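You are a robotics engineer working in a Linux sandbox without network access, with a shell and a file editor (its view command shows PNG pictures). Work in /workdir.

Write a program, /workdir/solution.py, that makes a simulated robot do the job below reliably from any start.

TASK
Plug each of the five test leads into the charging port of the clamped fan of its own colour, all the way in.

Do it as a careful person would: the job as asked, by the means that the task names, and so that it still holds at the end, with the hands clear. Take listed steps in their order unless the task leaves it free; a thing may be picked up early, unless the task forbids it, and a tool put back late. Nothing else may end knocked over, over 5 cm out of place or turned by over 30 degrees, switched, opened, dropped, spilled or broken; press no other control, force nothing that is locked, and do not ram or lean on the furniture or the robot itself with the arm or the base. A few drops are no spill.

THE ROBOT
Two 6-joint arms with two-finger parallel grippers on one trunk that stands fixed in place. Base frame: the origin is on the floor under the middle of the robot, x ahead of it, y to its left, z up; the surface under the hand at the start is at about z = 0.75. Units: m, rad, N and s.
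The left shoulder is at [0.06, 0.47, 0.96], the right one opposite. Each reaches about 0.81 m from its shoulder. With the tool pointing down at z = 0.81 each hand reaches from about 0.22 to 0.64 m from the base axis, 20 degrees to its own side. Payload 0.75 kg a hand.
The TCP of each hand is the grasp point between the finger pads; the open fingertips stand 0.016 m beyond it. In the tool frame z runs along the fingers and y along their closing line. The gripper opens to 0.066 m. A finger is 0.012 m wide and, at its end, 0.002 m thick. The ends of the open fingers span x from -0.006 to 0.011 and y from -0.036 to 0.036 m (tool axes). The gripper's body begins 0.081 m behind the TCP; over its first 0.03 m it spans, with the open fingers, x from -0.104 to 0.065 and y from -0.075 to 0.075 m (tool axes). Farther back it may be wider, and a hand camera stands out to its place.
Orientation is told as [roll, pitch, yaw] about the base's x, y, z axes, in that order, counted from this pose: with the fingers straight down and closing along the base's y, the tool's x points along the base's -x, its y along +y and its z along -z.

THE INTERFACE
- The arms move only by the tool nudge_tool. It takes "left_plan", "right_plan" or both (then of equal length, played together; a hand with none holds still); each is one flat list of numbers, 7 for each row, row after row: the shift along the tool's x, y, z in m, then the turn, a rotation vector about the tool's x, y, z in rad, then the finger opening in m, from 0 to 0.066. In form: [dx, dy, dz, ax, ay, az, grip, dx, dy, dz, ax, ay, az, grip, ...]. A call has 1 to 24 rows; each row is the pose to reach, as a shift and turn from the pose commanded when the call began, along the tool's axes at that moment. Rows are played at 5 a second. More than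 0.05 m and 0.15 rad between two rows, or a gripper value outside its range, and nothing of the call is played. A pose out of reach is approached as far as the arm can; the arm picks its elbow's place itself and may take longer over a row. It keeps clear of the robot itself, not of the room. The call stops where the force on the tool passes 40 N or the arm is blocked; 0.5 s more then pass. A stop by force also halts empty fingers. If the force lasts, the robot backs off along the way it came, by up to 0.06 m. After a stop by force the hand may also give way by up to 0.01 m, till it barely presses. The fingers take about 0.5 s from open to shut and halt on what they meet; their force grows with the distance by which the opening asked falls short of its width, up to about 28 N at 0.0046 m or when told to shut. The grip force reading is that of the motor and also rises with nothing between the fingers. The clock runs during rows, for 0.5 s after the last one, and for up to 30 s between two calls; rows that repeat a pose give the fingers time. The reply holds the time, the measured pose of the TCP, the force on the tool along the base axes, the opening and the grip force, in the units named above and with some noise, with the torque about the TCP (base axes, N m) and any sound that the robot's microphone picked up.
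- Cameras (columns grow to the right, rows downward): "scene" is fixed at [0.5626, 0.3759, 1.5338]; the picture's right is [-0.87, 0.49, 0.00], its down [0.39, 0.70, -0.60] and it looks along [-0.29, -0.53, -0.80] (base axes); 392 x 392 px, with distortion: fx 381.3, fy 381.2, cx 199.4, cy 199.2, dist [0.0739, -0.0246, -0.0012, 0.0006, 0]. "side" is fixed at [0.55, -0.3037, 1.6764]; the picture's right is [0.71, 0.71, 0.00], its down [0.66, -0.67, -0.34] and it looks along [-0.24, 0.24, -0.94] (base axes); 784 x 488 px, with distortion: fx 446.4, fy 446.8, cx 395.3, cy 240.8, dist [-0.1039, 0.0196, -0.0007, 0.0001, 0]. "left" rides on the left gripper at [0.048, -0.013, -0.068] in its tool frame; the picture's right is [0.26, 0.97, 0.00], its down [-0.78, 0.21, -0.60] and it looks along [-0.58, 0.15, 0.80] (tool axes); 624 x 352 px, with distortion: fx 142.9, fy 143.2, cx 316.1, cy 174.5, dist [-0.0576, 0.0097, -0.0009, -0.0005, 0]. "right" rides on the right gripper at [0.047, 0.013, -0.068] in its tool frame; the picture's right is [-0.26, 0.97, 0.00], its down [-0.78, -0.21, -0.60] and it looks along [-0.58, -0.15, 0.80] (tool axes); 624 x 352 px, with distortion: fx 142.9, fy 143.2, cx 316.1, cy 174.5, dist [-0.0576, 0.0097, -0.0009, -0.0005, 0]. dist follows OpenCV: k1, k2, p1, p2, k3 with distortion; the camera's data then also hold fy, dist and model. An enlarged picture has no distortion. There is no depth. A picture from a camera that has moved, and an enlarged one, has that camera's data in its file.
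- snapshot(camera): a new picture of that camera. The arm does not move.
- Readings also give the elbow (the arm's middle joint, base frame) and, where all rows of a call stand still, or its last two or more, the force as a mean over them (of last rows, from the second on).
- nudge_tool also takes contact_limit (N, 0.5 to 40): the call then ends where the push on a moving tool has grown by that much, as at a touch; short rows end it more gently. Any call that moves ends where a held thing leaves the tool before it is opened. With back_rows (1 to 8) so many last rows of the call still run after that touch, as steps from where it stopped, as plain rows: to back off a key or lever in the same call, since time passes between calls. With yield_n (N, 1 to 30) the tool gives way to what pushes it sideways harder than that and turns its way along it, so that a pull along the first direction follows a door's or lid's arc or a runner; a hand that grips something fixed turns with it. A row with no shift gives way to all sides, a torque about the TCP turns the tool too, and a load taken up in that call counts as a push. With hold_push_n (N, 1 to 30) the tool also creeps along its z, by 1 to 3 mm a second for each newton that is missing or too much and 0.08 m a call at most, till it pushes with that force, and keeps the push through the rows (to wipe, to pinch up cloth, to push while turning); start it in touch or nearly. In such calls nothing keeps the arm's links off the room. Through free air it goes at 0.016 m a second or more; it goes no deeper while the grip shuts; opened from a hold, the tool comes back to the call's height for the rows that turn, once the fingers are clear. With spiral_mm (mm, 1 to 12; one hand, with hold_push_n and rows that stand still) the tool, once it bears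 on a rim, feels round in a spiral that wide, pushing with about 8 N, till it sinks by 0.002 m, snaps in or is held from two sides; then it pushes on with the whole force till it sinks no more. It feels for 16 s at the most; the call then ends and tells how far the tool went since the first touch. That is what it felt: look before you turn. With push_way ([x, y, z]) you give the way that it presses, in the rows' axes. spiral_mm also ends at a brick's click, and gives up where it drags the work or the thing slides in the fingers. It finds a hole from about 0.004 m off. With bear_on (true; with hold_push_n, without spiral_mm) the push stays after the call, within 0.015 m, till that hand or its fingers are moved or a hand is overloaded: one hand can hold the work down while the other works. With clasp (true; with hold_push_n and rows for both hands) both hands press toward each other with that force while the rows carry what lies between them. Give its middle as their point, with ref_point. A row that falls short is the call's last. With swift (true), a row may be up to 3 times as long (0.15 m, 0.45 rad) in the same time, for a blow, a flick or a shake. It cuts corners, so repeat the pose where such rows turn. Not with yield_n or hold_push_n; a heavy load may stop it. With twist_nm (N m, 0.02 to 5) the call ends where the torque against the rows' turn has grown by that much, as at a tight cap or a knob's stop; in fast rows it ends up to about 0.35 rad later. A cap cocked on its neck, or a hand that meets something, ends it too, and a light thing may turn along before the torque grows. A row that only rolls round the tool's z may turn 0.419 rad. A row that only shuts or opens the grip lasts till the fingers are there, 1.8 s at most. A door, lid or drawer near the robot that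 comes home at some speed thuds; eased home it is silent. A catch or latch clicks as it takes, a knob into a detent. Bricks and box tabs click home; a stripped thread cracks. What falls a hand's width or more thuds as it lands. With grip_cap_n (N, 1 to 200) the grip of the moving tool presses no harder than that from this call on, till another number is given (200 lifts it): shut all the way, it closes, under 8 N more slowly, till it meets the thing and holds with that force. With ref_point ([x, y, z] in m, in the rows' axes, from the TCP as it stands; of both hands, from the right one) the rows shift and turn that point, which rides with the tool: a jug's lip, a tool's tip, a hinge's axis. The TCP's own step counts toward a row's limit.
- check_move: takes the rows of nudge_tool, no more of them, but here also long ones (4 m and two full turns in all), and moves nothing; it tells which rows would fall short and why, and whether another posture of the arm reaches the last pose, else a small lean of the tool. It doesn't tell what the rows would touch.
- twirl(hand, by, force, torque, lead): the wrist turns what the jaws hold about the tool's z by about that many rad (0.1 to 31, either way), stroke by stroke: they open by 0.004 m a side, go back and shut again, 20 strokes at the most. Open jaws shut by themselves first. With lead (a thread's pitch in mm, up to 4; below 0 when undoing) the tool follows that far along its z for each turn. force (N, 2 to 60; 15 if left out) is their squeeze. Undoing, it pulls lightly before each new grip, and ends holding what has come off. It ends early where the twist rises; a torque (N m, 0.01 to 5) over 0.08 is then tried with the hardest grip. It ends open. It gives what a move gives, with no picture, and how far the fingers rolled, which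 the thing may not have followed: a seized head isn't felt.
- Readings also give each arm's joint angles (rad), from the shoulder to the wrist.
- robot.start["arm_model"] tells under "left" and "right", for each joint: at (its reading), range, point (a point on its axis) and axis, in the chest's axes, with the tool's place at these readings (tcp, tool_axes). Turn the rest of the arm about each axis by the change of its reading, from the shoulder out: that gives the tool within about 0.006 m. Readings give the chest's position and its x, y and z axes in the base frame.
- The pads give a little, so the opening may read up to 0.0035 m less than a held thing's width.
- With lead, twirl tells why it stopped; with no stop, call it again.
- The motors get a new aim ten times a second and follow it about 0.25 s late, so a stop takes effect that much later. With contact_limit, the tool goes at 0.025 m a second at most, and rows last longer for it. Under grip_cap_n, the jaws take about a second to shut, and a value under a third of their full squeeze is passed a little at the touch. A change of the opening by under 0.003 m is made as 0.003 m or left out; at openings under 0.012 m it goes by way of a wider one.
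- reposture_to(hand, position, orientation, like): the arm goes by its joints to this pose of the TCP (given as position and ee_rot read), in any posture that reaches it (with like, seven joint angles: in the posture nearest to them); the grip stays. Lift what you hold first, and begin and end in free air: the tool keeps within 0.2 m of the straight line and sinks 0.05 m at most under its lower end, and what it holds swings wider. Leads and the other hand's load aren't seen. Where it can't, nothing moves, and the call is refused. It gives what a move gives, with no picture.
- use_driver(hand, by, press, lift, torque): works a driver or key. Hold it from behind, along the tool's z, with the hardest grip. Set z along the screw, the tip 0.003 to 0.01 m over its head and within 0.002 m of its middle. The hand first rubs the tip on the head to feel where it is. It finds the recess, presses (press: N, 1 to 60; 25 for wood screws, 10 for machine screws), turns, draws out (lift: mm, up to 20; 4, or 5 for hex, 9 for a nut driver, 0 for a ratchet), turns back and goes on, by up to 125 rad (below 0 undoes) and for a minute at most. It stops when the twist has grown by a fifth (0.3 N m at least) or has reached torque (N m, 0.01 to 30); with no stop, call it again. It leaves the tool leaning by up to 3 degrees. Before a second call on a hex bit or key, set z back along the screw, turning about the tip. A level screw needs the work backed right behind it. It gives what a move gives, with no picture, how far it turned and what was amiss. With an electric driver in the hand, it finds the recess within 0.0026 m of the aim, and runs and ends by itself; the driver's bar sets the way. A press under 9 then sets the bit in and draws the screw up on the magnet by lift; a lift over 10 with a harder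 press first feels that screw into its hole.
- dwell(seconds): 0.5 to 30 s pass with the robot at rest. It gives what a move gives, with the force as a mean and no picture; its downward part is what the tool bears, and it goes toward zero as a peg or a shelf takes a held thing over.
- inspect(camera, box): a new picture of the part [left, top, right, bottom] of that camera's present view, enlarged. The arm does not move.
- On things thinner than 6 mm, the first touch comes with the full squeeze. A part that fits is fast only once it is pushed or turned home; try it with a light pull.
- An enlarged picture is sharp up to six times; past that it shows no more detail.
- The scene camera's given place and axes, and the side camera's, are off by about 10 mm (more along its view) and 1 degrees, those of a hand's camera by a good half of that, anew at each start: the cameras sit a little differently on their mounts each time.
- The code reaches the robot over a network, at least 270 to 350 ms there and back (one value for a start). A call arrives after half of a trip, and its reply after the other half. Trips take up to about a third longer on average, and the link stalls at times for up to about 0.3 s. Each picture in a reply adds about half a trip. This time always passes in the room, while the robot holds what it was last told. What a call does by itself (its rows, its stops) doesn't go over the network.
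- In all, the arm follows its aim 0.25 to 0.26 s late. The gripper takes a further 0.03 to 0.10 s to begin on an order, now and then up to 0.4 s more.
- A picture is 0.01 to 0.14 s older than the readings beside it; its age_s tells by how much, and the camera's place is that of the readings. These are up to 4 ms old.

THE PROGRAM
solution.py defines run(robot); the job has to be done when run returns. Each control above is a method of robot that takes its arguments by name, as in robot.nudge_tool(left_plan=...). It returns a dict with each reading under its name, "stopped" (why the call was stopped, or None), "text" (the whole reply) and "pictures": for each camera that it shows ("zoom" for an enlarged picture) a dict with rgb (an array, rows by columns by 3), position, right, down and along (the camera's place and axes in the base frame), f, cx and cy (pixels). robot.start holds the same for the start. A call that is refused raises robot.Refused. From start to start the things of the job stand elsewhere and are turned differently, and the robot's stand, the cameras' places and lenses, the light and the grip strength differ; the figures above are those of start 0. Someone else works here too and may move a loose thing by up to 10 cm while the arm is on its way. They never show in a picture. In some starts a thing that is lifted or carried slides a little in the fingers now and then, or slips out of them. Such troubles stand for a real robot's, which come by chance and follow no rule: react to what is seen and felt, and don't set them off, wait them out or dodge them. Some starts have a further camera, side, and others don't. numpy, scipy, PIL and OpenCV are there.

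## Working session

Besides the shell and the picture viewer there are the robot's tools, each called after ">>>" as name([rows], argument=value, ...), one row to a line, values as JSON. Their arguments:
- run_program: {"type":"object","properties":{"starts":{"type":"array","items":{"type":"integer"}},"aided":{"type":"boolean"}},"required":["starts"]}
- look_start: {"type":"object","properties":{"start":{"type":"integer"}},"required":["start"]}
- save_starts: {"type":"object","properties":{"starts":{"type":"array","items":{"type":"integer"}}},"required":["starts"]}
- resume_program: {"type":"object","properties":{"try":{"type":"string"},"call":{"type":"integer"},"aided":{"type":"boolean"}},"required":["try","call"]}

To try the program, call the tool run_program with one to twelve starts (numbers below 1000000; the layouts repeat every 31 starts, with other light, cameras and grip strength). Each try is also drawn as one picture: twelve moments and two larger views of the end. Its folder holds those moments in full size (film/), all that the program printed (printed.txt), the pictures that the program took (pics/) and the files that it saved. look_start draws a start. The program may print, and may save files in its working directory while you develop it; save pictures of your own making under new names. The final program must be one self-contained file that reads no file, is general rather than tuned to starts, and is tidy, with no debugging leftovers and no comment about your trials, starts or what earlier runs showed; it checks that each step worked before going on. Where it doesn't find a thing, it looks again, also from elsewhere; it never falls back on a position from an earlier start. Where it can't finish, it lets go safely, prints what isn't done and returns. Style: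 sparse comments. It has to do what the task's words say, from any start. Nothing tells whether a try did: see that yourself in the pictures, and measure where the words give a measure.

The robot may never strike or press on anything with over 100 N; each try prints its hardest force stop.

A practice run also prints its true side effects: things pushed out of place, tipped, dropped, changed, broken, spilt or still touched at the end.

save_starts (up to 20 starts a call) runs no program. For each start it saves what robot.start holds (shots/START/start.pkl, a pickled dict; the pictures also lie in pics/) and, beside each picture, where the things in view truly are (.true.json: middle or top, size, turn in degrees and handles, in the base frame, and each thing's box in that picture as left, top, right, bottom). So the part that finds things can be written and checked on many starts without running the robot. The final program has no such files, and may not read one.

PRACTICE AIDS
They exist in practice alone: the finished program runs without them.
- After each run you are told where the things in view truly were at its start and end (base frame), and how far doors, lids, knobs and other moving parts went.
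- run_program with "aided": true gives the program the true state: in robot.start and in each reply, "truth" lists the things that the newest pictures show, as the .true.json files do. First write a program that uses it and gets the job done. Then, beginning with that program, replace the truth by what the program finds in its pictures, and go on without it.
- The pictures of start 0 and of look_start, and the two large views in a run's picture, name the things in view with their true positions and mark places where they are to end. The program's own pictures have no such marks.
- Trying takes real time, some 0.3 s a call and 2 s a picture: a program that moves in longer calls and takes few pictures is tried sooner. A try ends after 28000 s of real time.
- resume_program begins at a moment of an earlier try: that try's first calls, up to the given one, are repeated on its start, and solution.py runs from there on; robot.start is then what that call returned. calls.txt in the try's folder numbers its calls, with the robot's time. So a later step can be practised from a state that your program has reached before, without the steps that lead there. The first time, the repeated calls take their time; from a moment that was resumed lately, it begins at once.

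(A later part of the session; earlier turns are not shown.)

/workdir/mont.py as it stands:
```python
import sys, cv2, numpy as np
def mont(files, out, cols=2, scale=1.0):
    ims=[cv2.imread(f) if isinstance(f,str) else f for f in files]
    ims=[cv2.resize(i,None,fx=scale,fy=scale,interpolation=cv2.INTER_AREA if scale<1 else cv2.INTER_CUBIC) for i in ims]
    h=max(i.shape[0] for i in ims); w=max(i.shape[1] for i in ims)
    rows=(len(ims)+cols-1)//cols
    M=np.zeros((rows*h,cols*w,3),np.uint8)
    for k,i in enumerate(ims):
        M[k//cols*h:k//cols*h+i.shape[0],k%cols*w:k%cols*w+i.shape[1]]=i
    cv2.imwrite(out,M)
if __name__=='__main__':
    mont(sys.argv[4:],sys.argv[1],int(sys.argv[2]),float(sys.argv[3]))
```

```bash
cd /workdir && cat src/h_job.py dev/rec.py dev/main.py brief.sh
```

```text
# ---------------------------------------------------------------- the job

def side_of(plug):
    return apply(plug, PLUG_MIDDLE)[1]


def excess(value, scale):
    return (max(value, 0.0) / scale) ** 2


class Job:
    def __init__(self, robot):
        self.robot = robot
        self.hands = [Hand(robot, side) for side in ("left", "right")]
        self.active = None
        self.ports, self.anchors, self.lying, self.seated = {}, {}, {}, set()
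        self.misses = {colour: [] for colour in COLOURS}
        self.failures = dict.fromkeys(COLOURS, 0)

    def use(self, hand):
        if self.active not in (None, hand):
            self.active.park()
        self.active = hand
        return hand

    def prepare(self):
        for hand in self.hands:
            hand.park()
        tables = []
        for hand in self.hands:
            self.use(hand).find_fingers()
            self.ports = {colour: index for index, colour in enumerate(hand.find_fixture())}
            log(hand.arm.side, ' '.join(self.ports), hand.survey.agreeing(), len(hand.survey.sightings) - 5, mm(hand.survey.x[:6]), mm(hand.survey.x[12:16]))
            tables.append(hand.scan(0.1 * hand.arm.sign))
        cords = sum(table.cords() for table in tables)
        self.anchors = {colour: grommet(index) for colour, index in zip(COLOURS, linear_sum_assignment(-cords)[1])}
        log('anchors', linear_sum_assignment(-cords)[1], cords.max(1).round(2))
        self.note(*tables)

    def waiting(self):
        return [colour for colour in self.ports if colour not in self.seated]

    def filled(self):
        return [self.ports[colour] for colour in self.seated]

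    def home(self, colour):
        return port_pose(self.ports[colour], TIP[0])

    # Finding plugs

    def note(self, *tables):
        """Takes the places of the loose plugs from wide views. A plug found before gives way only to a clear sighting."""
        for colour in self.waiting():
            best = 0.8 if colour in self.lying else 0.45
            for score, plug in (found for table in tables for found in table.plugs(colour)):
                score -= 0.3 * sum(norm((plug - miss)[:2, 3]) < 0.015 for miss in self.misses[colour])
                if score > best and norm(apply(plug, PLUG_MIDDLE) - self.anchors[colour]) < CORD + 0.02:
                    best, self.lying[colour] = score, plug
                    log('  seen', colour, round(score, 2), mm(apply(plug, PLUG_MIDDLE)[:2]), round(heading(plug), 2), level=2)

    def search(self, colour, y):
        """Looks for a plug from several places, and last of all in its port."""
        self.lying.pop(colour, None)
        anchor = self.anchors[colour][1]
        for y, back in ((y, 0), (anchor - 0.03, 0.06), (anchor - 0.13, 0.03), (anchor + 0.09, 0.03)):
            station = pose(attitude(PITCH), (0, y, 0))
            hand = min(self.hands, key=lambda hand: max(hand.stretch(station), 0.95) + 0.001 * (hand is not self.active))
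            self.note(self.use(hand).scan(y, back))
            if colour in self.lying:
                return
        self.misses[colour] = []
        if not self.confirm(colour):
            raise Trouble("the plug was not found")

    # Planning

    def overhang(self, colour, y):
        """How much this lead, once plugged in, hinders picking up a plug that lies at y."""
        port, anchor = side_of(self.home(colour)), self.anchors[colour][1]
        toward = np.sign(port - anchor)
        under = min(0.06 + (port - y) * toward, max((y - anchor) * toward - 0.015, 0.06 - abs(y - port)))
        return min(excess(under, 0.015), 6.0)

    def spot_cost(self, colour, y, places, done):
        """How bad it is to lay a plug at y, with the loose plugs at `places` and the leads in `done` plugged in."""
        anchor = self.anchors[colour][1]
        cost = sum(self.overhang(other, y) for other in done) + 2 * ((y - anchor) * (places[colour] - anchor) < 0)
        cost += excess(abs(y - anchor) - 0.09, 0.03) + excess(abs(y) - 0.23, 0.01)
        cost += sum(excess(0.035 - abs(y - place), 0.01) for other, place in places.items() if other != colour)
        return cost + sum(excess(0.022 - abs(y - self.anchors[other][1]), 0.01) for other in self.anchors)

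    def rehearse(self, order):
        """The cost of plugging in this order, and its steps; a plug that a lead would cover is moved aside first."""
        places = {colour: side_of(self.lying[colour]) for colour in order}
        cost, steps, done = 0.0, [], list(self.seated)
        for colour in order:
            port = side_of(self.home(colour))
            beyond = port + np.sign(port - self.anchors[colour][1]) * np.array([0.043, 0.052, 0.063])
            for other in order[order.index(colour) + 1:]:
                effort, y = min((1 + self.overhang(colour, y) + self.spot_cost(other, y, places, done), y) for y in beyond)
                cost += min(effort, self.overhang(colour, places[other]))
                if effort + self.failures[other] < self.overhang(colour, places[other]):
                    places[other] = y
                    steps.append((other, y))
            start = places.pop(colour)
            cost += 0.1 * sum((side_of(self.home(other)) - start) * (side_of(self.home(other)) - port) < 0 for other in done)
            cost += 0.01 * self.failures[colour] * len(places)
            steps.append((colour, None))
            done.append(colour)
        return cost, steps

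    def choose(self, plugs, steepest, hands=None):
        """The hand and grip that suit a plug at all these places, or None."""
        options = [(*hand.best_grip(plugs, self.filled(), steepest), hand) for hand in hands or self.hands]
        cost, grip, hand = min(options, key=lambda option: option[0] + 0.01 * (option[2] is not self.active))
        return None if grip is None else (hand, grip)

    def free_spots(self, colour, near):
        """Places to lay a plug, best first."""
        places = {other: side_of(plug) for other, plug in self.lying.items() if other in self.waiting()}
        places[colour] = self.anchors[colour][1]
        ys = sorted(span(0.24, 0.008), key=lambda y: self.spot_cost(colour, y, places, self.seated) + 10 * abs(y - near))
        return [lying_at(SPOT_X, y) for y in ys[:30]]

    # Doing

    def take(self, colour, goal, steepest):
        """Looks closely at a plug and picks it up for the goal. None if it lay elsewhere and the plan needs redoing."""
        guess = self.lying[colour]
        hand, grip = self.choose([guess, goal], steepest)
        log('TAKE', colour, hand.arm.side, 'pitch', round(np.arcsin(grip[0, 2]), 2), 'to', mm(goal[:3, 3]))
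        if goal[2, 3] > LYING:
            self.use(hand).preview(self.ports[colour], grip)
        plug = self.use(hand).measure_lying(guess, grip, colour)
        if plug is None:
            self.misses[colour].append(guess)
            self.search(colour, side_of(guess))
            return None
        self.lying[colour] = plug
        choice = self.choose([plug, goal], steepest, [hand])
        change = choice and difference(guess @ grip, plug @ choice[1])
        if choice is None or norm(change[:3]) > 0.016 or norm(change[3:]) > 0.4:
            return None
        del self.lying[colour]
        self.misses[colour] = []
        hand.pick(plug, choice[1], colour)
        return hand

    def move(self, colour, spots):
        """Lays a plug at the first of these spots that it can be brought to and plugged in from."""
        spot = next((spot for spot in spots if self.choose([self.lying[colour], spot], -0.75)
                     and self.choose([spot, self.home(colour)], -0.65)), None)
        if spot is None:
            del self.lying[colour]
            raise Trouble("the plug is out of reach")
        hand = self.take(colour, spot, -0.75)
        if hand:
            hand.lay_down(spot, self.filled())
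            self.search(colour, side_of(spot))

    def plug_in(self, colour):
        if not self.choose([self.lying[colour], self.home(colour)], -0.65):
            return self.move(colour, self.free_spots(colour, side_of(self.lying[colour])))
        hand = self.take(colour, self.home(colour), -0.65)
        if hand:
            hand.bring(port_pose(self.ports[colour], -0.018), self.filled())
            hand.insert(self.ports[colour])
            if not self.confirm(colour):
                raise Trouble("the plug did not stay in")

    def confirm(self, colour):
        """Looks whether a plug is all the way in, and presses it home if it stands out."""
        self.seated.discard(colour)
        hand, grip = self.choose([self.home(colour)], -0.65)
        for _ in range(3):
            found = self.use(hand).measure_seated(self.ports[colour], grip, colour)
            if found is None:
                return False
            if found[1] < 0.0012:
                self.seated.add(colour)
                return True
            hand.grasp(found[0], grip, colour, 0.0)
            hand.insert(self.ports[colour])
        return False

    def set_down(self):
        """Frees the hand after a trouble: a plug that is still held is laid on the table."""
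        hand = self.active
        if hand is None or hand.held is None:
            return
        with contextlib.suppress(Trouble, self.robot.Refused):
            if hand.arm.width > 0.0095:
                spots = [spot for spot in self.free_spots(hand.colour, side_of(hand.plug()))
                         if hand.stretch(spot @ inverse(hand.held)) < REACH]
                if spots:
                    hand.lay_down(spots[0], self.filled())
        if hand.held is not None:
            hand.let_go()

    def attempt(self, colour, action, *arguments):
        try:
            action(colour, *arguments)
        except (Trouble, self.robot.Refused) as trouble:
            print(f"{colour} lead: {trouble}")
            log('TROUBLE', colour, trouble)
            self.failures[colour] += 1
            self.set_down()

    def step(self):
        """Does the next thing. False if there is nothing left to try."""
        hopeful = [colour for colour in self.waiting() if self.failures[colour] < 7]
        lost = [colour for colour in hopeful if colour not in self.lying]
        known = [colour for colour in hopeful if colour in self.lying]
        if lost and (not known or self.failures[lost[0]] < 4):
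            self.attempt(lost[0], self.search, self.anchors[lost[0]][1] - 0.03)
        elif known:
            cost, steps = min(map(self.rehearse, itertools.permutations(known)), key=lambda plan: plan[0])
            log('plan', round(cost, 2), ' '.join(c + ('' if y is None else '>%d' % (y * 1000)) for c, y in steps))
            colour, y = steps[0]
            if y is None:
                self.attempt(colour, self.plug_in)
            else:
                self.attempt(colour, self.move, [lying_at(SPOT_X, y)])
        return bool(hopeful)

    def work(self):
        self.prepare()
        for _ in range(60):
            if not self.step():
                before = len(self.seated)
                for colour in sorted(self.seated, key=self.ports.get, reverse=self.active.arm.sign > 0):
                    self.attempt(colour, self.confirm)
                if len(self.seated) == before:
                    return


def run(robot):
    job = Job(robot)
    try:
        job.work()
    except (Trouble, robot.Refused) as trouble:
        print("Stopped:", trouble)
    finally:
        job.set_down()
        if job.active:
            job.active.park()
    missing = [colour for colour in COLOURS if colour not in job.seated]
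    print("Not plugged in: " + ", ".join(missing) if missing else "All five leads are plugged in.")


import pickle, time, sys, base64, zlib
np.set_printoptions(precision=4, suppress=True, linewidth=170)
LOG = []
class Rec:
    def __init__(s, robot):
        s._r = robot; s.start = robot.start; s.Refused = robot.Refused; s.n = 0; s.truth = robot.start.get('truth'); s.tag = ''
        LOG.append(dict(name='start', kw={}, r=robot.start, tag=''))
    def __getattr__(s, name):
        f = getattr(s._r, name)
        def call(**kw):
            r = f(**kw); s.n += 1
            if r.get('truth'): s.truth = r['truth']
            fr = sys._getframe(1); names = []
            while fr and len(names) < 7: names.append(fr.f_code.co_name); fr = fr.f_back
            tag = next((n for n in names if n not in ('look', '_hook', 'look_at', 'play', 'go', 'call')), '')
            LOG.append(dict(name=name, kw=kw, r=r, tag=s.tag or tag))
            if name == 'nudge_tool' and [l for l in extra(r) if not l.startswith('stops so far')]: log('   !', tag, *extra(r))
            return r
        return call
REC = []
def log(*a, level=1):
    t = ' '.join(str(x) for x in a); n = REC[0].n if REC else 0
    open('full.txt', 'a').write(f'[{n}] {t}\n')
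def save(): pickle.dump(LOG, open('log.pkl', 'wb'))
def tru(T, name):
    for t in T or []:
        if t['name'] == name: return t
def mm(v): return np.round(np.asarray(v) * 1000, 1)
def extra(r): return [l for l in r['text'].split('\n') if not l.startswith(('left_', 'right_', 'chest', 'clock')) and 'joints allow' not in l]
def dump(name, **objs):
    for o in objs.values():
        if isinstance(o, Arm): o._robot, o.robot = o.robot, None
    import copy
    def plain(o):
        if isinstance(o, (Arm, Chain, View, Survey)): return ('obj', type(o).__name__, {k: plain(v) for k, v in o.__dict__.items() if k not in ('robot', '_robot', 'arm', 'rgb', 'reply')})
        if isinstance(o, (list, tuple)): return type(o)(plain(v) for v in o)
        return o
    pickle.dump({k: plain(v) for k, v in objs.items()}, open(name, 'wb'))
    for o in objs.values():
        if isinstance(o, Arm): o.robot = o._robot
def undump(data):
    def build(o):
        if isinstance(o, tuple) and len(o) == 3 and isinstance(o[0], str) and o[0] == 'obj':
            n = globals()[o[1]].__new__(globals()[o[1]]); n.__dict__.update({k: build(v) for k, v in o[2].items()}); return n
        if isinstance(o, (list, tuple)): return type(o)(build(v) for v in o)
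        return o
    return {k: build(v) for k, v in pickle.loads(data).items()}
_look = Arm.look
def _hook(arm, *a, **k):
    v = _look(arm, *a, **k); fr = sys._getframe(1); loc = {}
    for _ in range(4):
        for key in ('self', 'plug', 'colour', 'index'):
            if fr and key in fr.f_locals: loc.setdefault(key, fr.f_locals[key])
        fr = fr and fr.f_back
    h = loc.pop('self')
    if getattr(h, 'survey', None): LOG[-1]['ctx'] = dict(dict(camera=h.local(arm.camera(v)), mount=arm.mount, width=v.width, frame=h.survey.frame, held=h.held, side=arm.side, colour=h.colour), **loc)
    return v
final_run = run
def run(robot):
    Arm.look = _hook
    R = Rec(robot); REC.append(R)
    try: main(R)
    finally: save()
def main(R):
    final_run(R)
#!/bin/bash
# usage: brief.sh RUNPREFIX  -> compact digest of each start
for d in /workdir/runs/$1_start*; do echo "== $(basename $d)"; python3 - $d <<'P'
import sys,re
out=[]
for l in open(sys.argv[1]+'/full.txt'):
    n,t=l.rstrip().split('] ',1); n=n[1:]; w=t.split()
    nums=lambda s:[float(x) for x in re.findall(r'-?\d+\.?\d*',s)]
    if w[0] in('TAKE',): out.append(f"\n{n}:{w[1]} {w[2][0]}{w[4]} {'in' if abs(nums(t)[-1])<1 else 'mv'}")
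    elif w[0]=='lying': out.append(f"L{w[1]}")
    elif w[0]=='pick': v=nums(t); out.append(f"P({v[0]:.0f},{v[1]:.0f},{v[2]:.0f} w{v[3]*1000:.1f})")
    elif w[0]=='held': v=nums(t); out.append(f"H{w[1]}"+(f"[dx{v[1]:.0f} dz{v[3]:.0f} p{v[5]:.0f}]" if max(abs(v[1]),abs(v[3]))>2.5 or abs(v[5])>120 else ''))
    elif w[0]=='push': v=nums(t); out.append(('OK' if w[1]=='True' else 'FAIL')+f"({v[0]},{v[1]},{v[2]})"+('' if 'snap' in t or w[1]!='True' else 'nosnap')+('' if 'sighted' in t else 'u'))
    elif w[0]=='seated': v=nums(t); out.append(f"S{w[1][:2]}{w[2]}/{v[2]}")
    elif w[0]=='sight' and (w[1]!='True' or max(map(abs,nums(t)))>2.5): out.append(t.replace(' ',''))
    elif w[0]=='!' and 'snap' not in t: out.append(f"\n  {n} "+re.sub(r'stops so far: \d+, the hardest at \d+ N','',t).strip()[:110]+'\n')
    elif w[0] in('TROUBLE','FIXTURE','ERR'): out.append(f"\n  {n} "+t[:100])
    elif w[0] in('left','right'): out.append(f"{w[0]} {w[6]}/{w[7]}")
    elif w[0]=='fingers': out.append('F'+t[8:t.index(']')+1].replace('np.float64',''))
print(' '.join(out))
P
done
```

```bash
cd /workdir && cat src/c_port.py src/d_survey.py && cat dev/common.py && cat dev/t_col.py && cat show.py && ls runs dev && ./brief.sh 020
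```

```text
# ---------------------------------------------------------------- ports

def find_port(view, camera, centre, search):
    """The port near `centre` (both in the fixture's frame): its pixel, apparent scale and contrast, or None."""
    step = 0.00015 if search < 0.008 else 0.00025
    n = int((search + 0.008) / step)
    ys, zs = np.meshgrid(*[np.arange(-n, n + 1) * step] * 2)
    to_camera = inverse(camera)
    uv = view.project(apply(to_camera, centre + ys[..., None] * Y + zs[..., None] * Z))
    grey = cv2.GaussianBlur(view.rgb.mean(2), (0, 0), 0.7)
    flat = view.sample(uv, grey)
    allowed = cv2.erode(view.holds(uv, 1).astype(np.uint8), np.ones((int(0.006 / step), int(0.012 / step)), np.uint8))
    allowed = (allowed > 0) & (np.hypot(ys, zs) <= search)
    best = (0.0,)
    for scale in (0.86, 0.93, 1.0, 1.07, 1.15) if search >= 0.008 else (1.0,):
        a, b = PORT_HALF * scale / step
        odd = lambda size: int(size / 2) * 2 + 1
        inner = np.log(cv2.blur(flat ** 2, (odd(1.8 * a), odd(1.5 * b))) ** 0.5 + 12)
        rim = PORT_RIM * scale / step
        level = np.log(cv2.blur(flat, (odd(1.8 * a), odd(0.6 * rim))) + 12)
        upright = np.log(cv2.blur(flat, (odd(0.6 * rim), odd(1.5 * b))) + 12)
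        sides = [np.roll(level, s * round(b + rim / 2), 0) for s in (-1, 1)]
        sides += [np.roll(upright, s * round(a + rim / 2), 1) for s in (-1, 1)]
        score = np.where(allowed, 0.7 * np.min(sides, 0) + 0.3 * np.mean(sides, 0) - inner, 0)
        row, column = np.unravel_index(score.argmax(), score.shape)
        best = max(best, (score[row, column], row, column, a, b))
    if best[0] < 0.42:
        return None
    score, row, column, a, b = best
    middle, half = np.array([column, row], float), np.array([a, b])
    for axis in (0, 1, 0, 1):
        lo, hi = np.round(middle[1 - axis] + np.array([-0.65, 0.65]) * half[1 - axis]).astype(int)
        slope = np.gradient((flat if axis == 0 else flat.T)[lo:hi + 1].mean(0))
        edges = []
        for sign in (-1, 1):
            near = round(middle[axis] + sign * half[axis]) + np.arange(-round(0.0007 / step), round(0.0005 / step) + 1)[::sign] * sign
            edges.append(peaks(near.astype(float), sign * slope[np.clip(near, 0, 2 * n)][None])[0][0])
        middle[axis], half[axis] = np.mean(edges), (edges[1] - edges[0]) / 2
    spot = centre + np.r_[0, (middle - n) * step]
    return view.project(apply(to_camera, spot)), half * step / PORT_HALF, score, spot


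class Survey:
    """The row of ports as one arm sees it. Fitting it also calibrates that arm's joints and camera."""

    SIGMA = np.r_[0.02, 0.012, 0.012, 0.045, 0.035, 0.045, [0.0006] * 3, [0.002] * 3,
                  0.05, 0.05, 0.0004, 0.08, [0.0003] * 15]

    def __init__(self, arm, overview, ports):
        self.arm, self.mount = arm, arm.mount
        self.x = self.prior = np.r_[np.zeros(12), ports.mean(0), np.zeros(16)]
        pixels = overview.project(apply(inverse(arm.camera(overview)), ports))
        self.sightings = [(overview, index, uv, 6.0) for index, uv in enumerate(pixels)]
        self.refit()

    @property
    def frame(self):
        """The fixture's frame: at the middle port, x into it, z up."""
        return pose(turn(self.x[15] * Z), self.x[12:15])

    def port(self, index, x=None):
        """A port's pose: x points into it, z up."""
        x = self.x if x is None else x
        offset = (index - 2) * PORT_PITCH * Y + x[16 + 3 * index:19 + 3 * index]
        return pose(turn(x[15] * Z), x[12:15]) @ pose(position=offset)

    def camera(self, view, x):
        return self.arm.chain.tool(view.joints + x[:6]) @ self.mount @ twist(x[6:12])

    def doubt(self, view, index):
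        """How far from its expected place, within the fan's face, the port may appear in this view."""
        def seen(x):
            return apply(inverse(self.camera(view, x)), self.port(index, x)[:3, 3])

        camera = inverse(self.port(index)) @ self.camera(view, self.x)

        def on_face(x):
            ray = camera[:3, :3] @ seen(x)
            return (camera[:3, 3] - ray * camera[0, 3] / ray[0])[1:]

        J = np.array([on_face(self.x + step) for step in 1e-6 * np.eye(len(self.x))]).T * 1e6
        return np.sqrt(np.linalg.eigvalsh(J @ self.covariance @ J.T).max())

    def hidden(self, view, index, covers=()):
        camera = self.camera(view, self.x)
        rim = apply(self.port(index), [[0, y, z] for y in (-0.0065, 0, 0.0065) for z in (-0.003, 0.003)])
        uv = view.project(apply(inverse(camera), rim))
        return not (view.holds(uv) & clear_of([*finger_shapes(view, self.arm.mount), *covers], uv, 0)).all()

    def sight(self, view, index, covers=()):
        """Looks for a port in a view and takes it into the fit if it agrees with the rest."""
        if self.hidden(view, index, covers):
            return False
        search = min(0.035, 0.0015 + 3 * self.doubt(view, index))
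        found = find_port(view, inverse(self.port(index)) @ self.camera(view, self.x), np.zeros(3), search)
        if found is None:
            return False
        self.sightings.append((view, index, found[0], 1.0))
        self.refit()
        return True

    def residuals(self, x):
        cameras = {id(view): inverse(self.camera(view, x)) for view, *_ in self.sightings}
        ports = [self.port(index, x)[:3, 3] for index in range(5)]
        return np.concatenate([(view.project(apply(cameras[id(view)], ports[index])) - uv) / noise
                               for view, index, uv, noise in self.sightings])

    def refit(self):
        self.x, self.covariance = fit(self.residuals, self.x, self.prior, self.SIGMA, 1, soft=1000)
        self.x, self.covariance = fit(self.residuals, self.x, self.prior, self.SIGMA, 2, soft=3)
        self.arm.offsets, self.arm.mount = self.x[:6], self.mount @ twist(self.x[6:12])

    def agreeing(self):
        """How many close sightings the fit explains."""
        return int(np.sum(np.linalg.norm(self.residuals(self.x).reshape(-1, 2)[5:], axis=1) < 3))
import sys,glob,pickle,time
sys.path.insert(0,'/workdir')
for _f in sorted(glob.glob('/workdir/src/*.py')): exec(compile(open(_f).read(),_f,'exec'))
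from show import load
from mont import mont
np.set_printoptions(precision=4,suppress=True,linewidth=170)
def readpose(r,side): return pose(Rotation.from_euler('xyz',r[side+'_ee_rot']).as_matrix()@FINGERS_DOWN,r[side+'_position'])
def bgr(v,gamma=1.0): return cv2.cvtColor((255*(np.clip(v.rgb if hasattr(v,'rgb') else v,0,255)/255)**gamma).astype(np.uint8),cv2.COLOR_RGB2BGR)
def poly(im,uv,col=(0,0,255),closed=True): cv2.polylines(im,[np.round(np.asarray(uv)*16).astype(np.int32)],closed,col,1,16,4)
def dots(im,uv,col=(0,0,255),r=1):
    for p in np.reshape(uv,(-1,2)): cv2.circle(im,tuple(np.round(p*16).astype(int).tolist()),int(r*16),col,-1,16,4)
def label(im,t,y=18,s=0.6): cv2.putText(im,t,(4,y),0,s,(0,255,255),1,16)
_s=open('/workdir/dev/rec.py').read(); exec(_s[:_s.index('_look = Arm.look')])
def pics(run,tags=None):
    return [(i,e) for i,e in enumerate(load(run)) if e['name'] in ('inspect','snapshot') and (tags is None or e['tag'] in tags)]
def pview(e): return View(next(iter(e['r']['pictures'].values())))
def state(run,name='state.pkl'):
    st=undump(open(f'/workdir/runs/{run}/{name}','rb').read()); P=[pview(e) for i,e in pics(run)]
    def fill(o):
        if isinstance(o,View):
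            for p in P:
                if np.allclose(p.read,o.read,atol=1e-7) and np.allclose(p.c,o.c) and np.allclose(p.f,o.f): o.rgb=p.rgb; P.remove(p); break
        elif isinstance(o,(list,tuple)):
            for x in o: fill(x)
    for v in st.values(): fill(v)
    if 'S' in st: st['S'].arm=st['A']
    return st
def draw_plug(v,T,blockers=(),k=2,size=(460,540),gamma=1.0):
    im=cv2.resize(bgr(v,gamma),None,fx=k,fy=k,interpolation=cv2.INTER_CUBIC); p,n=plug_edges(v,T,4); uv=v.project(apply(T,p))
    dots(im,uv[clear_of(blockers,uv,2)]*k+(k-1)/2,(0,0,255),1)
    return cv2.getRectSubPix(im,size,tuple(map(float,v.project(apply(T,(-.016,0,0)))*k)))
def shots(runs,tags):
    import os
    for run in runs:
        f=f'/workdir/runs/{run}/ctx.pkl'; C=pickle.load(open(f,'rb')) if os.path.exists(f) else {}
        for i,e in pics(run,tags):
            c=C.get(i) or e.get('ctx')
            if c is None: continue
            v=pview(e); v.width=c['width']; c=dict(c,run=run,i=i,view=v,truth=e['r'].get('truth'),tag=e['tag']); yield c
_ORG={}
def origin(run):
    if run not in _ORG:
        for e in load(run):
            t=tru(e['r'].get('truth'),'white test lead')
            if t: g=max(t['corners'],key=lambda p:p[0]); _ORG[run]=np.array([g[0]-.05,g[1]-.02,.8165]); break
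    return _ORG[run]
def true_plug(c,colour):
    t=tru(c['truth'],colour+' plug')
    if t: return pose(turn(np.radians(t['yaw']+90)*Z),np.array(t['centre'])-origin(c['run']))@pose(position=-PLUG_MIDDLE)
def allruns(*pre): return sorted(os.path.basename(os.path.dirname(f)) for p in pre for f in glob.glob(f'/workdir/runs/{p}*/log.pkl'))
import os
from dev.common import *
rows=[]
for c in shots(allruns(*sys.argv[1:]),['scan','measure_lying']):
    v=c['view']; t=TableMap(v,c['camera'],c['mount']); tab=np.median(v.rgb.reshape(-1,3),0)
    for col in COLOURS:
        P=true_plug(c,col)
        if P is None or P[2,3]>-.055: continue
        m=apply(P,PLUG_MIDDLE); ij=(np.searchsorted(t.xs,m[0]),np.searchsorted(t.ys,m[1]))
        uv=v.project(apply(inverse(c['camera'])@P,grid(span(.006,.002),span(.002,.001),[.004])+PLUG_MIDDLE))
        if not v.holds(uv,3).all() or (c['tag']=='scan' and not t.seen[ij]) or (c['tag']!='scan' and col!=c['colour']): continue
        rgb=np.median(v.sample(uv[None])[0],0); rows.append((col,c['run'],c['side'],c['tag'],*rgb,*tones(rgb,tab[1]),*tones(tab,128)))
pickle.dump(rows,open('v/col.pkl','wb'))
im=np.full((600,1200,3),255,np.uint8); C=dict(pink=(200,100,255),yellow=(0,200,230),blue=(255,100,0),white=(160,160,160),black=(0,0,0))
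for k,(a,b,sx,sy) in enumerate(((7,8,500,350),(7,9,500,200))):
    o=np.array([330+600*k,230 if k==0 else 300]); cv2.line(im,(600*k,o[1]),(600*k+600,o[1]),(220,220,220)); cv2.line(im,(o[0],0),(o[0],600),(220,220,220))
    for col,(lo,hi) in COLOURS.items(): cv2.rectangle(im,(int(o[0]+max(lo[0],-.64)*sx),int(o[1]-lo[b-7]*sy)),(int(o[0]+min(hi[0],.53)*sx),int(o[1]-hi[b-7]*sy)),C[col])
    for r in rows:
        cv2.circle(im,(int(o[0]+r[a]*sx),int(o[1]-r[b]*sy)),3,C[r[0]],-1 if max(r[4:7])<250 else 1)
        cv2.circle(im,(int(o[0]+r[10]*sx),int(o[1]-(r[11] if k==0 else 0)*sy)),2,(0,180,0),-1)
cv2.imwrite('v/a.png',im)
for r in rows:
    if r[0]=='pink' and r[7]<.16: print(r[:4],np.round(r[4:],2))
import sys,pickle,cv2,numpy as np
from mont import mont
def load(run): return pickle.load(open(f'/workdir/runs/{run}/log.pkl','rb'))
if __name__=='__main__':
    L=load(sys.argv[1]); cols=int(sys.argv[2]); sc=float(sys.argv[3]); sel=sys.argv[4:]
    if 'kind' in L[0]: L=[(i,e['tag'],e['cam']) for i,e in enumerate([e for e in L if e['kind']=='pic'])]
    else: L=[(i,e['tag'],next(iter(e['r']['pictures'].values()))) for i,e in enumerate(L) if e['name'] in ('inspect','snapshot')]
    ims=[]
    for i,tag,c in L:
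        if sel and str(i) not in sel and not any(s==tag or (s.endswith('*') and str(tag).startswith(s[:-1])) for s in sel): continue
        im=cv2.cvtColor(np.ascontiguousarray(c['rgb']),cv2.COLOR_RGB2BGR)
        cv2.putText(im,f"{i} {tag}",(4,int(16/min(sc,1))),0,0.5/min(sc,1),(0,255,255),1 if sc>.6 else 2); ims.append(im)
    mont(ims,'v/a.png',cols,sc)
dev:
common.py
e1.py
e2.py
e3.py
e4.py
emb.py
main.py
rec.py
replay.py
t_col.py
t_crop.py
t_fans.py
t_geo.py
t_held.py
t_k.py
t_k2.py
t_lying.py
t_mount.py
t_tip.py

runs:
002_start0
003_start0
004_start0
005_start0
006_start0
007_start0
008_start0
009_start0
009_start1
009_start2
010_start0
011_start0
011_start8
012_start0
012_start4
012_start7
013_start0
013_start1
013_start10
013_start11
013_start2
013_start3
013_start4
013_start5
013_start6
013_start7
013_start8
013_start9
014_start0
014_start3
014_start6
014_start7
015_start0
016_start0
017_start0
018_start0
019_start1
019_start2
019_start3
020_start1
020_start3
020_start5
020_start7
== 020_start1
F[(0.98)] left 8/8 F[(0.98)] right 9/9 
64:yellow r0.35 mv L0.96 P(-1,-0,1 w11.3) H0.94 
94:blue r0.35 in L0.92 P(0,2,1 w11.3) H0.9 H0.93 OK(8.2,-1.0,-0.3)u Sbl0.93/0.3 
138:white r0.35 in L0.99 P(1,1,1 w11.3) H0.82 H0.99 OK(7.7,-0.9,-0.0)u Swh0.93/0.3 
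181:pink r0.45 mv L0.97 P(-2,2,1 w11.3) H0.97 
215:black l0.35 in L0.85 P(2,-1,1 w11.3) H0.82 H0.76 OK(8.7,1.4,-0.8)u Sbl0.81/0.8 
260:pink l0.55 in L0.79 P(4,-3,1 w11.3) H0.99 
  282 ! carry left hand out of reach, approached as far as the arm can: row 3 (row 3: the arm would meet the robot's
 H0.99 OK(6.6,0.6,-0.1)u Spi0.29/-0.7 
  311 TROUBLE pink the plug did not stay in 
314:yellow r0.35 in L0.97 
  333 ! set_grip  stopped in row 1 (right hand): the force on the tool passed its limit at 40 N (the readings are fr
 P(-1,-2,0 w20.4) P(0,1,3 w11.3) H0.88 H0.9 OK(8.3,-1.1,-0.4)u Sye0.93/0.3 
  371 TROUBLE pink the plug is out of reach 
  374 TROUBLE pink the plug is out of reach 
  376 TROUBLE pink the plug is out of reach 
  378 TROUBLE pink the plug is out of reach 
  380 TROUBLE pink the plug is out of reach 
  382 TROUBLE pink the plug is out of reach Sbl0.92/0.3 Swh0.91/0.1 Sye0.91/0.3 Sbl0.9/0.7
== 020_start3
F[(0.99)] left 8/8 F[(1.0)] right 8/8 
65:yellow r0.35 mv L0.95 P(-0,2,-0 w11.4) H0.84 
94:blue r0.35 in L0.93 P(-0,-0,0 w11.2) H0.84 H0.9 OK(7.8,-0.4,-0.6)u Sbl0.91/0.6 
140:white r0.35 in L0.98 P(1,1,1 w11.6) H0.89 H0.82 OK(7.9,-0.2,-0.6)u Swh0.89/0.8 
185:pink l0.35 mv L0.96 P(1,-2,0 w11.4) H0.71 Spi0.32/-4.6 
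  235 TROUBLE pink the plug was not found 
238:yellow r0.35 in L0.91 
245:yellow r0.35 in L0.95 P(-1,-0,-0 w11.4) H0.85 H0.88 OK(8.4,-0.2,-0.7)u Sye0.89/1.0 
288:black l0.35 mv L0.92 P(-0,-1,0 w11.4) H0.89 
318:pink l0.65 in L0.1 Spi0.3/-5.3 
  341 TROUBLE pink the plug was not found 
344:pink l0.65 in L0.11 Spi0.3/-5.0 
  366 TROUBLE pink the plug was not found 
369:pink l0.65 in L0.16 Spi0.3/-5.0 
  392 TROUBLE pink the plug was not found 
392:black l0.35 in L0.93 P(-0,-3,2 w11.4) H0.84 H0.88 OK(7.9,0.9,-0.2)u Sbl0.93/0.7 
  438 TROUBLE pink the plug is out of reach 
  440 TROUBLE pink the plug is out of reach 
  442 TROUBLE pink the plug is out of reach Sbl0.79/0.6 Sye0.92/0.4 Swh0.88/0.6 Sbl0.89/0.5
== 020_start5
F[(1.0)] left 8/8 F[(0.99)] right 8/8 
63:yellow r0.35 mv L0.96 P(-0,1,-0 w11.2) H0.9 
92:blue r0.35 in L0.93 P(1,0,1 w11.2) H0.9 H0.93 OK(7.9,0.0,-0.9)u Sbl0.89/0.5 
138:white r0.35 in L0.92 
144:white r0.35 in L0.92 P(-0,3,0 w11.5) H0.91[dx-0 dz3 p-58] H0.95 FAIL(1.3,1.1,-0.7)u H0.93 OK(7.4,-0.2,-0.4)u Swh0.91/0.5 
205:pink l0.35 mv L0.96 P(0,-0,0 w11.2) H0.82 
  237 TROUBLE pink the plug is out of reach 
  240 TROUBLE pink the plug is out of reach 
242:pink l0.75 mv L0.13 
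254:pink l0.35 mv L0.1 Spi0.34/-4.4 
  271 TROUBLE pink the plug was not found 
274:pink l0.75 mv L0.12 
286:pink l0.35 mv L0.1 
300:black l0.35 in L0.96 P(2,-2,1 w11.2) H0.81[dx1 dz3 p-53] H0.83 OK(8.6,-0.1,-0.5)u Sbl0.81/0.9 
344:pink l0.35 in L0.97 P(-2,-0,-0 w11.2) H0.73 H0.76 OK(7.9,-0.1,-0.7)u Spi0.89/0.5 
389:yellow r0.65 in L0.98 P(-0,1,1 w11.2) H0.95 H0.99 FAIL(1.1,-0.7,-0.8)u H0.98 
  459 ! steer stops so far: 1 stopped in row 5 (right hand): the arm was blocked; the commanded pose is now the meas
 OK(5.9,-0.4,-0.0)u Sye0.87/0.2 Spi0.86/0.6 Sbl0.78/0.4 Sye0.88/0.1 Swh0.9/0.4 Sbl0.87/0.7
== 020_start7
F[(0.95)] left 8/8 F[(0.99)] right 8/8 
63:blue r0.35 in L0.96 
  79 ! set_grip  stopped in row 1 (right hand): the force on the tool passed its limit at 40 N (the readings are fr
 P(1,1,1 w11.4) H0.83 H0.89 FAIL(1.2,1.6,-0.2)u H0.84 OK(7.8,-0.5,-0.3)u Sbl0.77/-0.1 
125:white r0.35 in L0.91 P(1,1,1 w11.4) H0.84 H0.78 FAIL(0.9,0.8,0.3)u H0.78 OK(7.3,-0.5,0.2)u Swh0.82/-0.2 
185:pink r0.35 mv L0.97 P(-0,1,0 w11.1) H0.81 
213:black l0.35 in L0.86 P(0,-1,1 w11.1) H0.85 H0.79 OK(8.9,0.8,-1.0)u Sbl0.86/0.7 
259:pink l0.55 in L0.99 P(1,-2,1 w11.4) H0.97 H0.99 OK(8.5,0.6,-0.4)u Spi0.93/0.7 
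305:yellow r0.35 in L0.71 P(-2,-0,2 w11.4) H0.79 H0.81 OK(8.5,-1.1,-0.4)u Sye0.88/-0.0 Sbl0.85/0.2 Swh0.89/0.2 Sye0.87/0.2 Sbl0.75/0.3 Spi0.93/0.6
```

```bash
cd /workdir && ls runs/020_start7 runs/020_start7/film | head -40; ls runs/020_start7/pics | wc -l; python3 show.py 020_start3 3 0.75 scan
```

```text
runs/020_start7:
calls.txt
film
film.png
full.txt
log.pkl
pics
printed.txt
solution.py

runs/020_start7/film:
00_0s.png
01_23s.png
02_54s.png
03_78s.png
04_105s.png
05_134s.png
06_177s.png
07_221s.png
08_276s.png
09_343s.png
10_450s.png
11_545s.png
126
```

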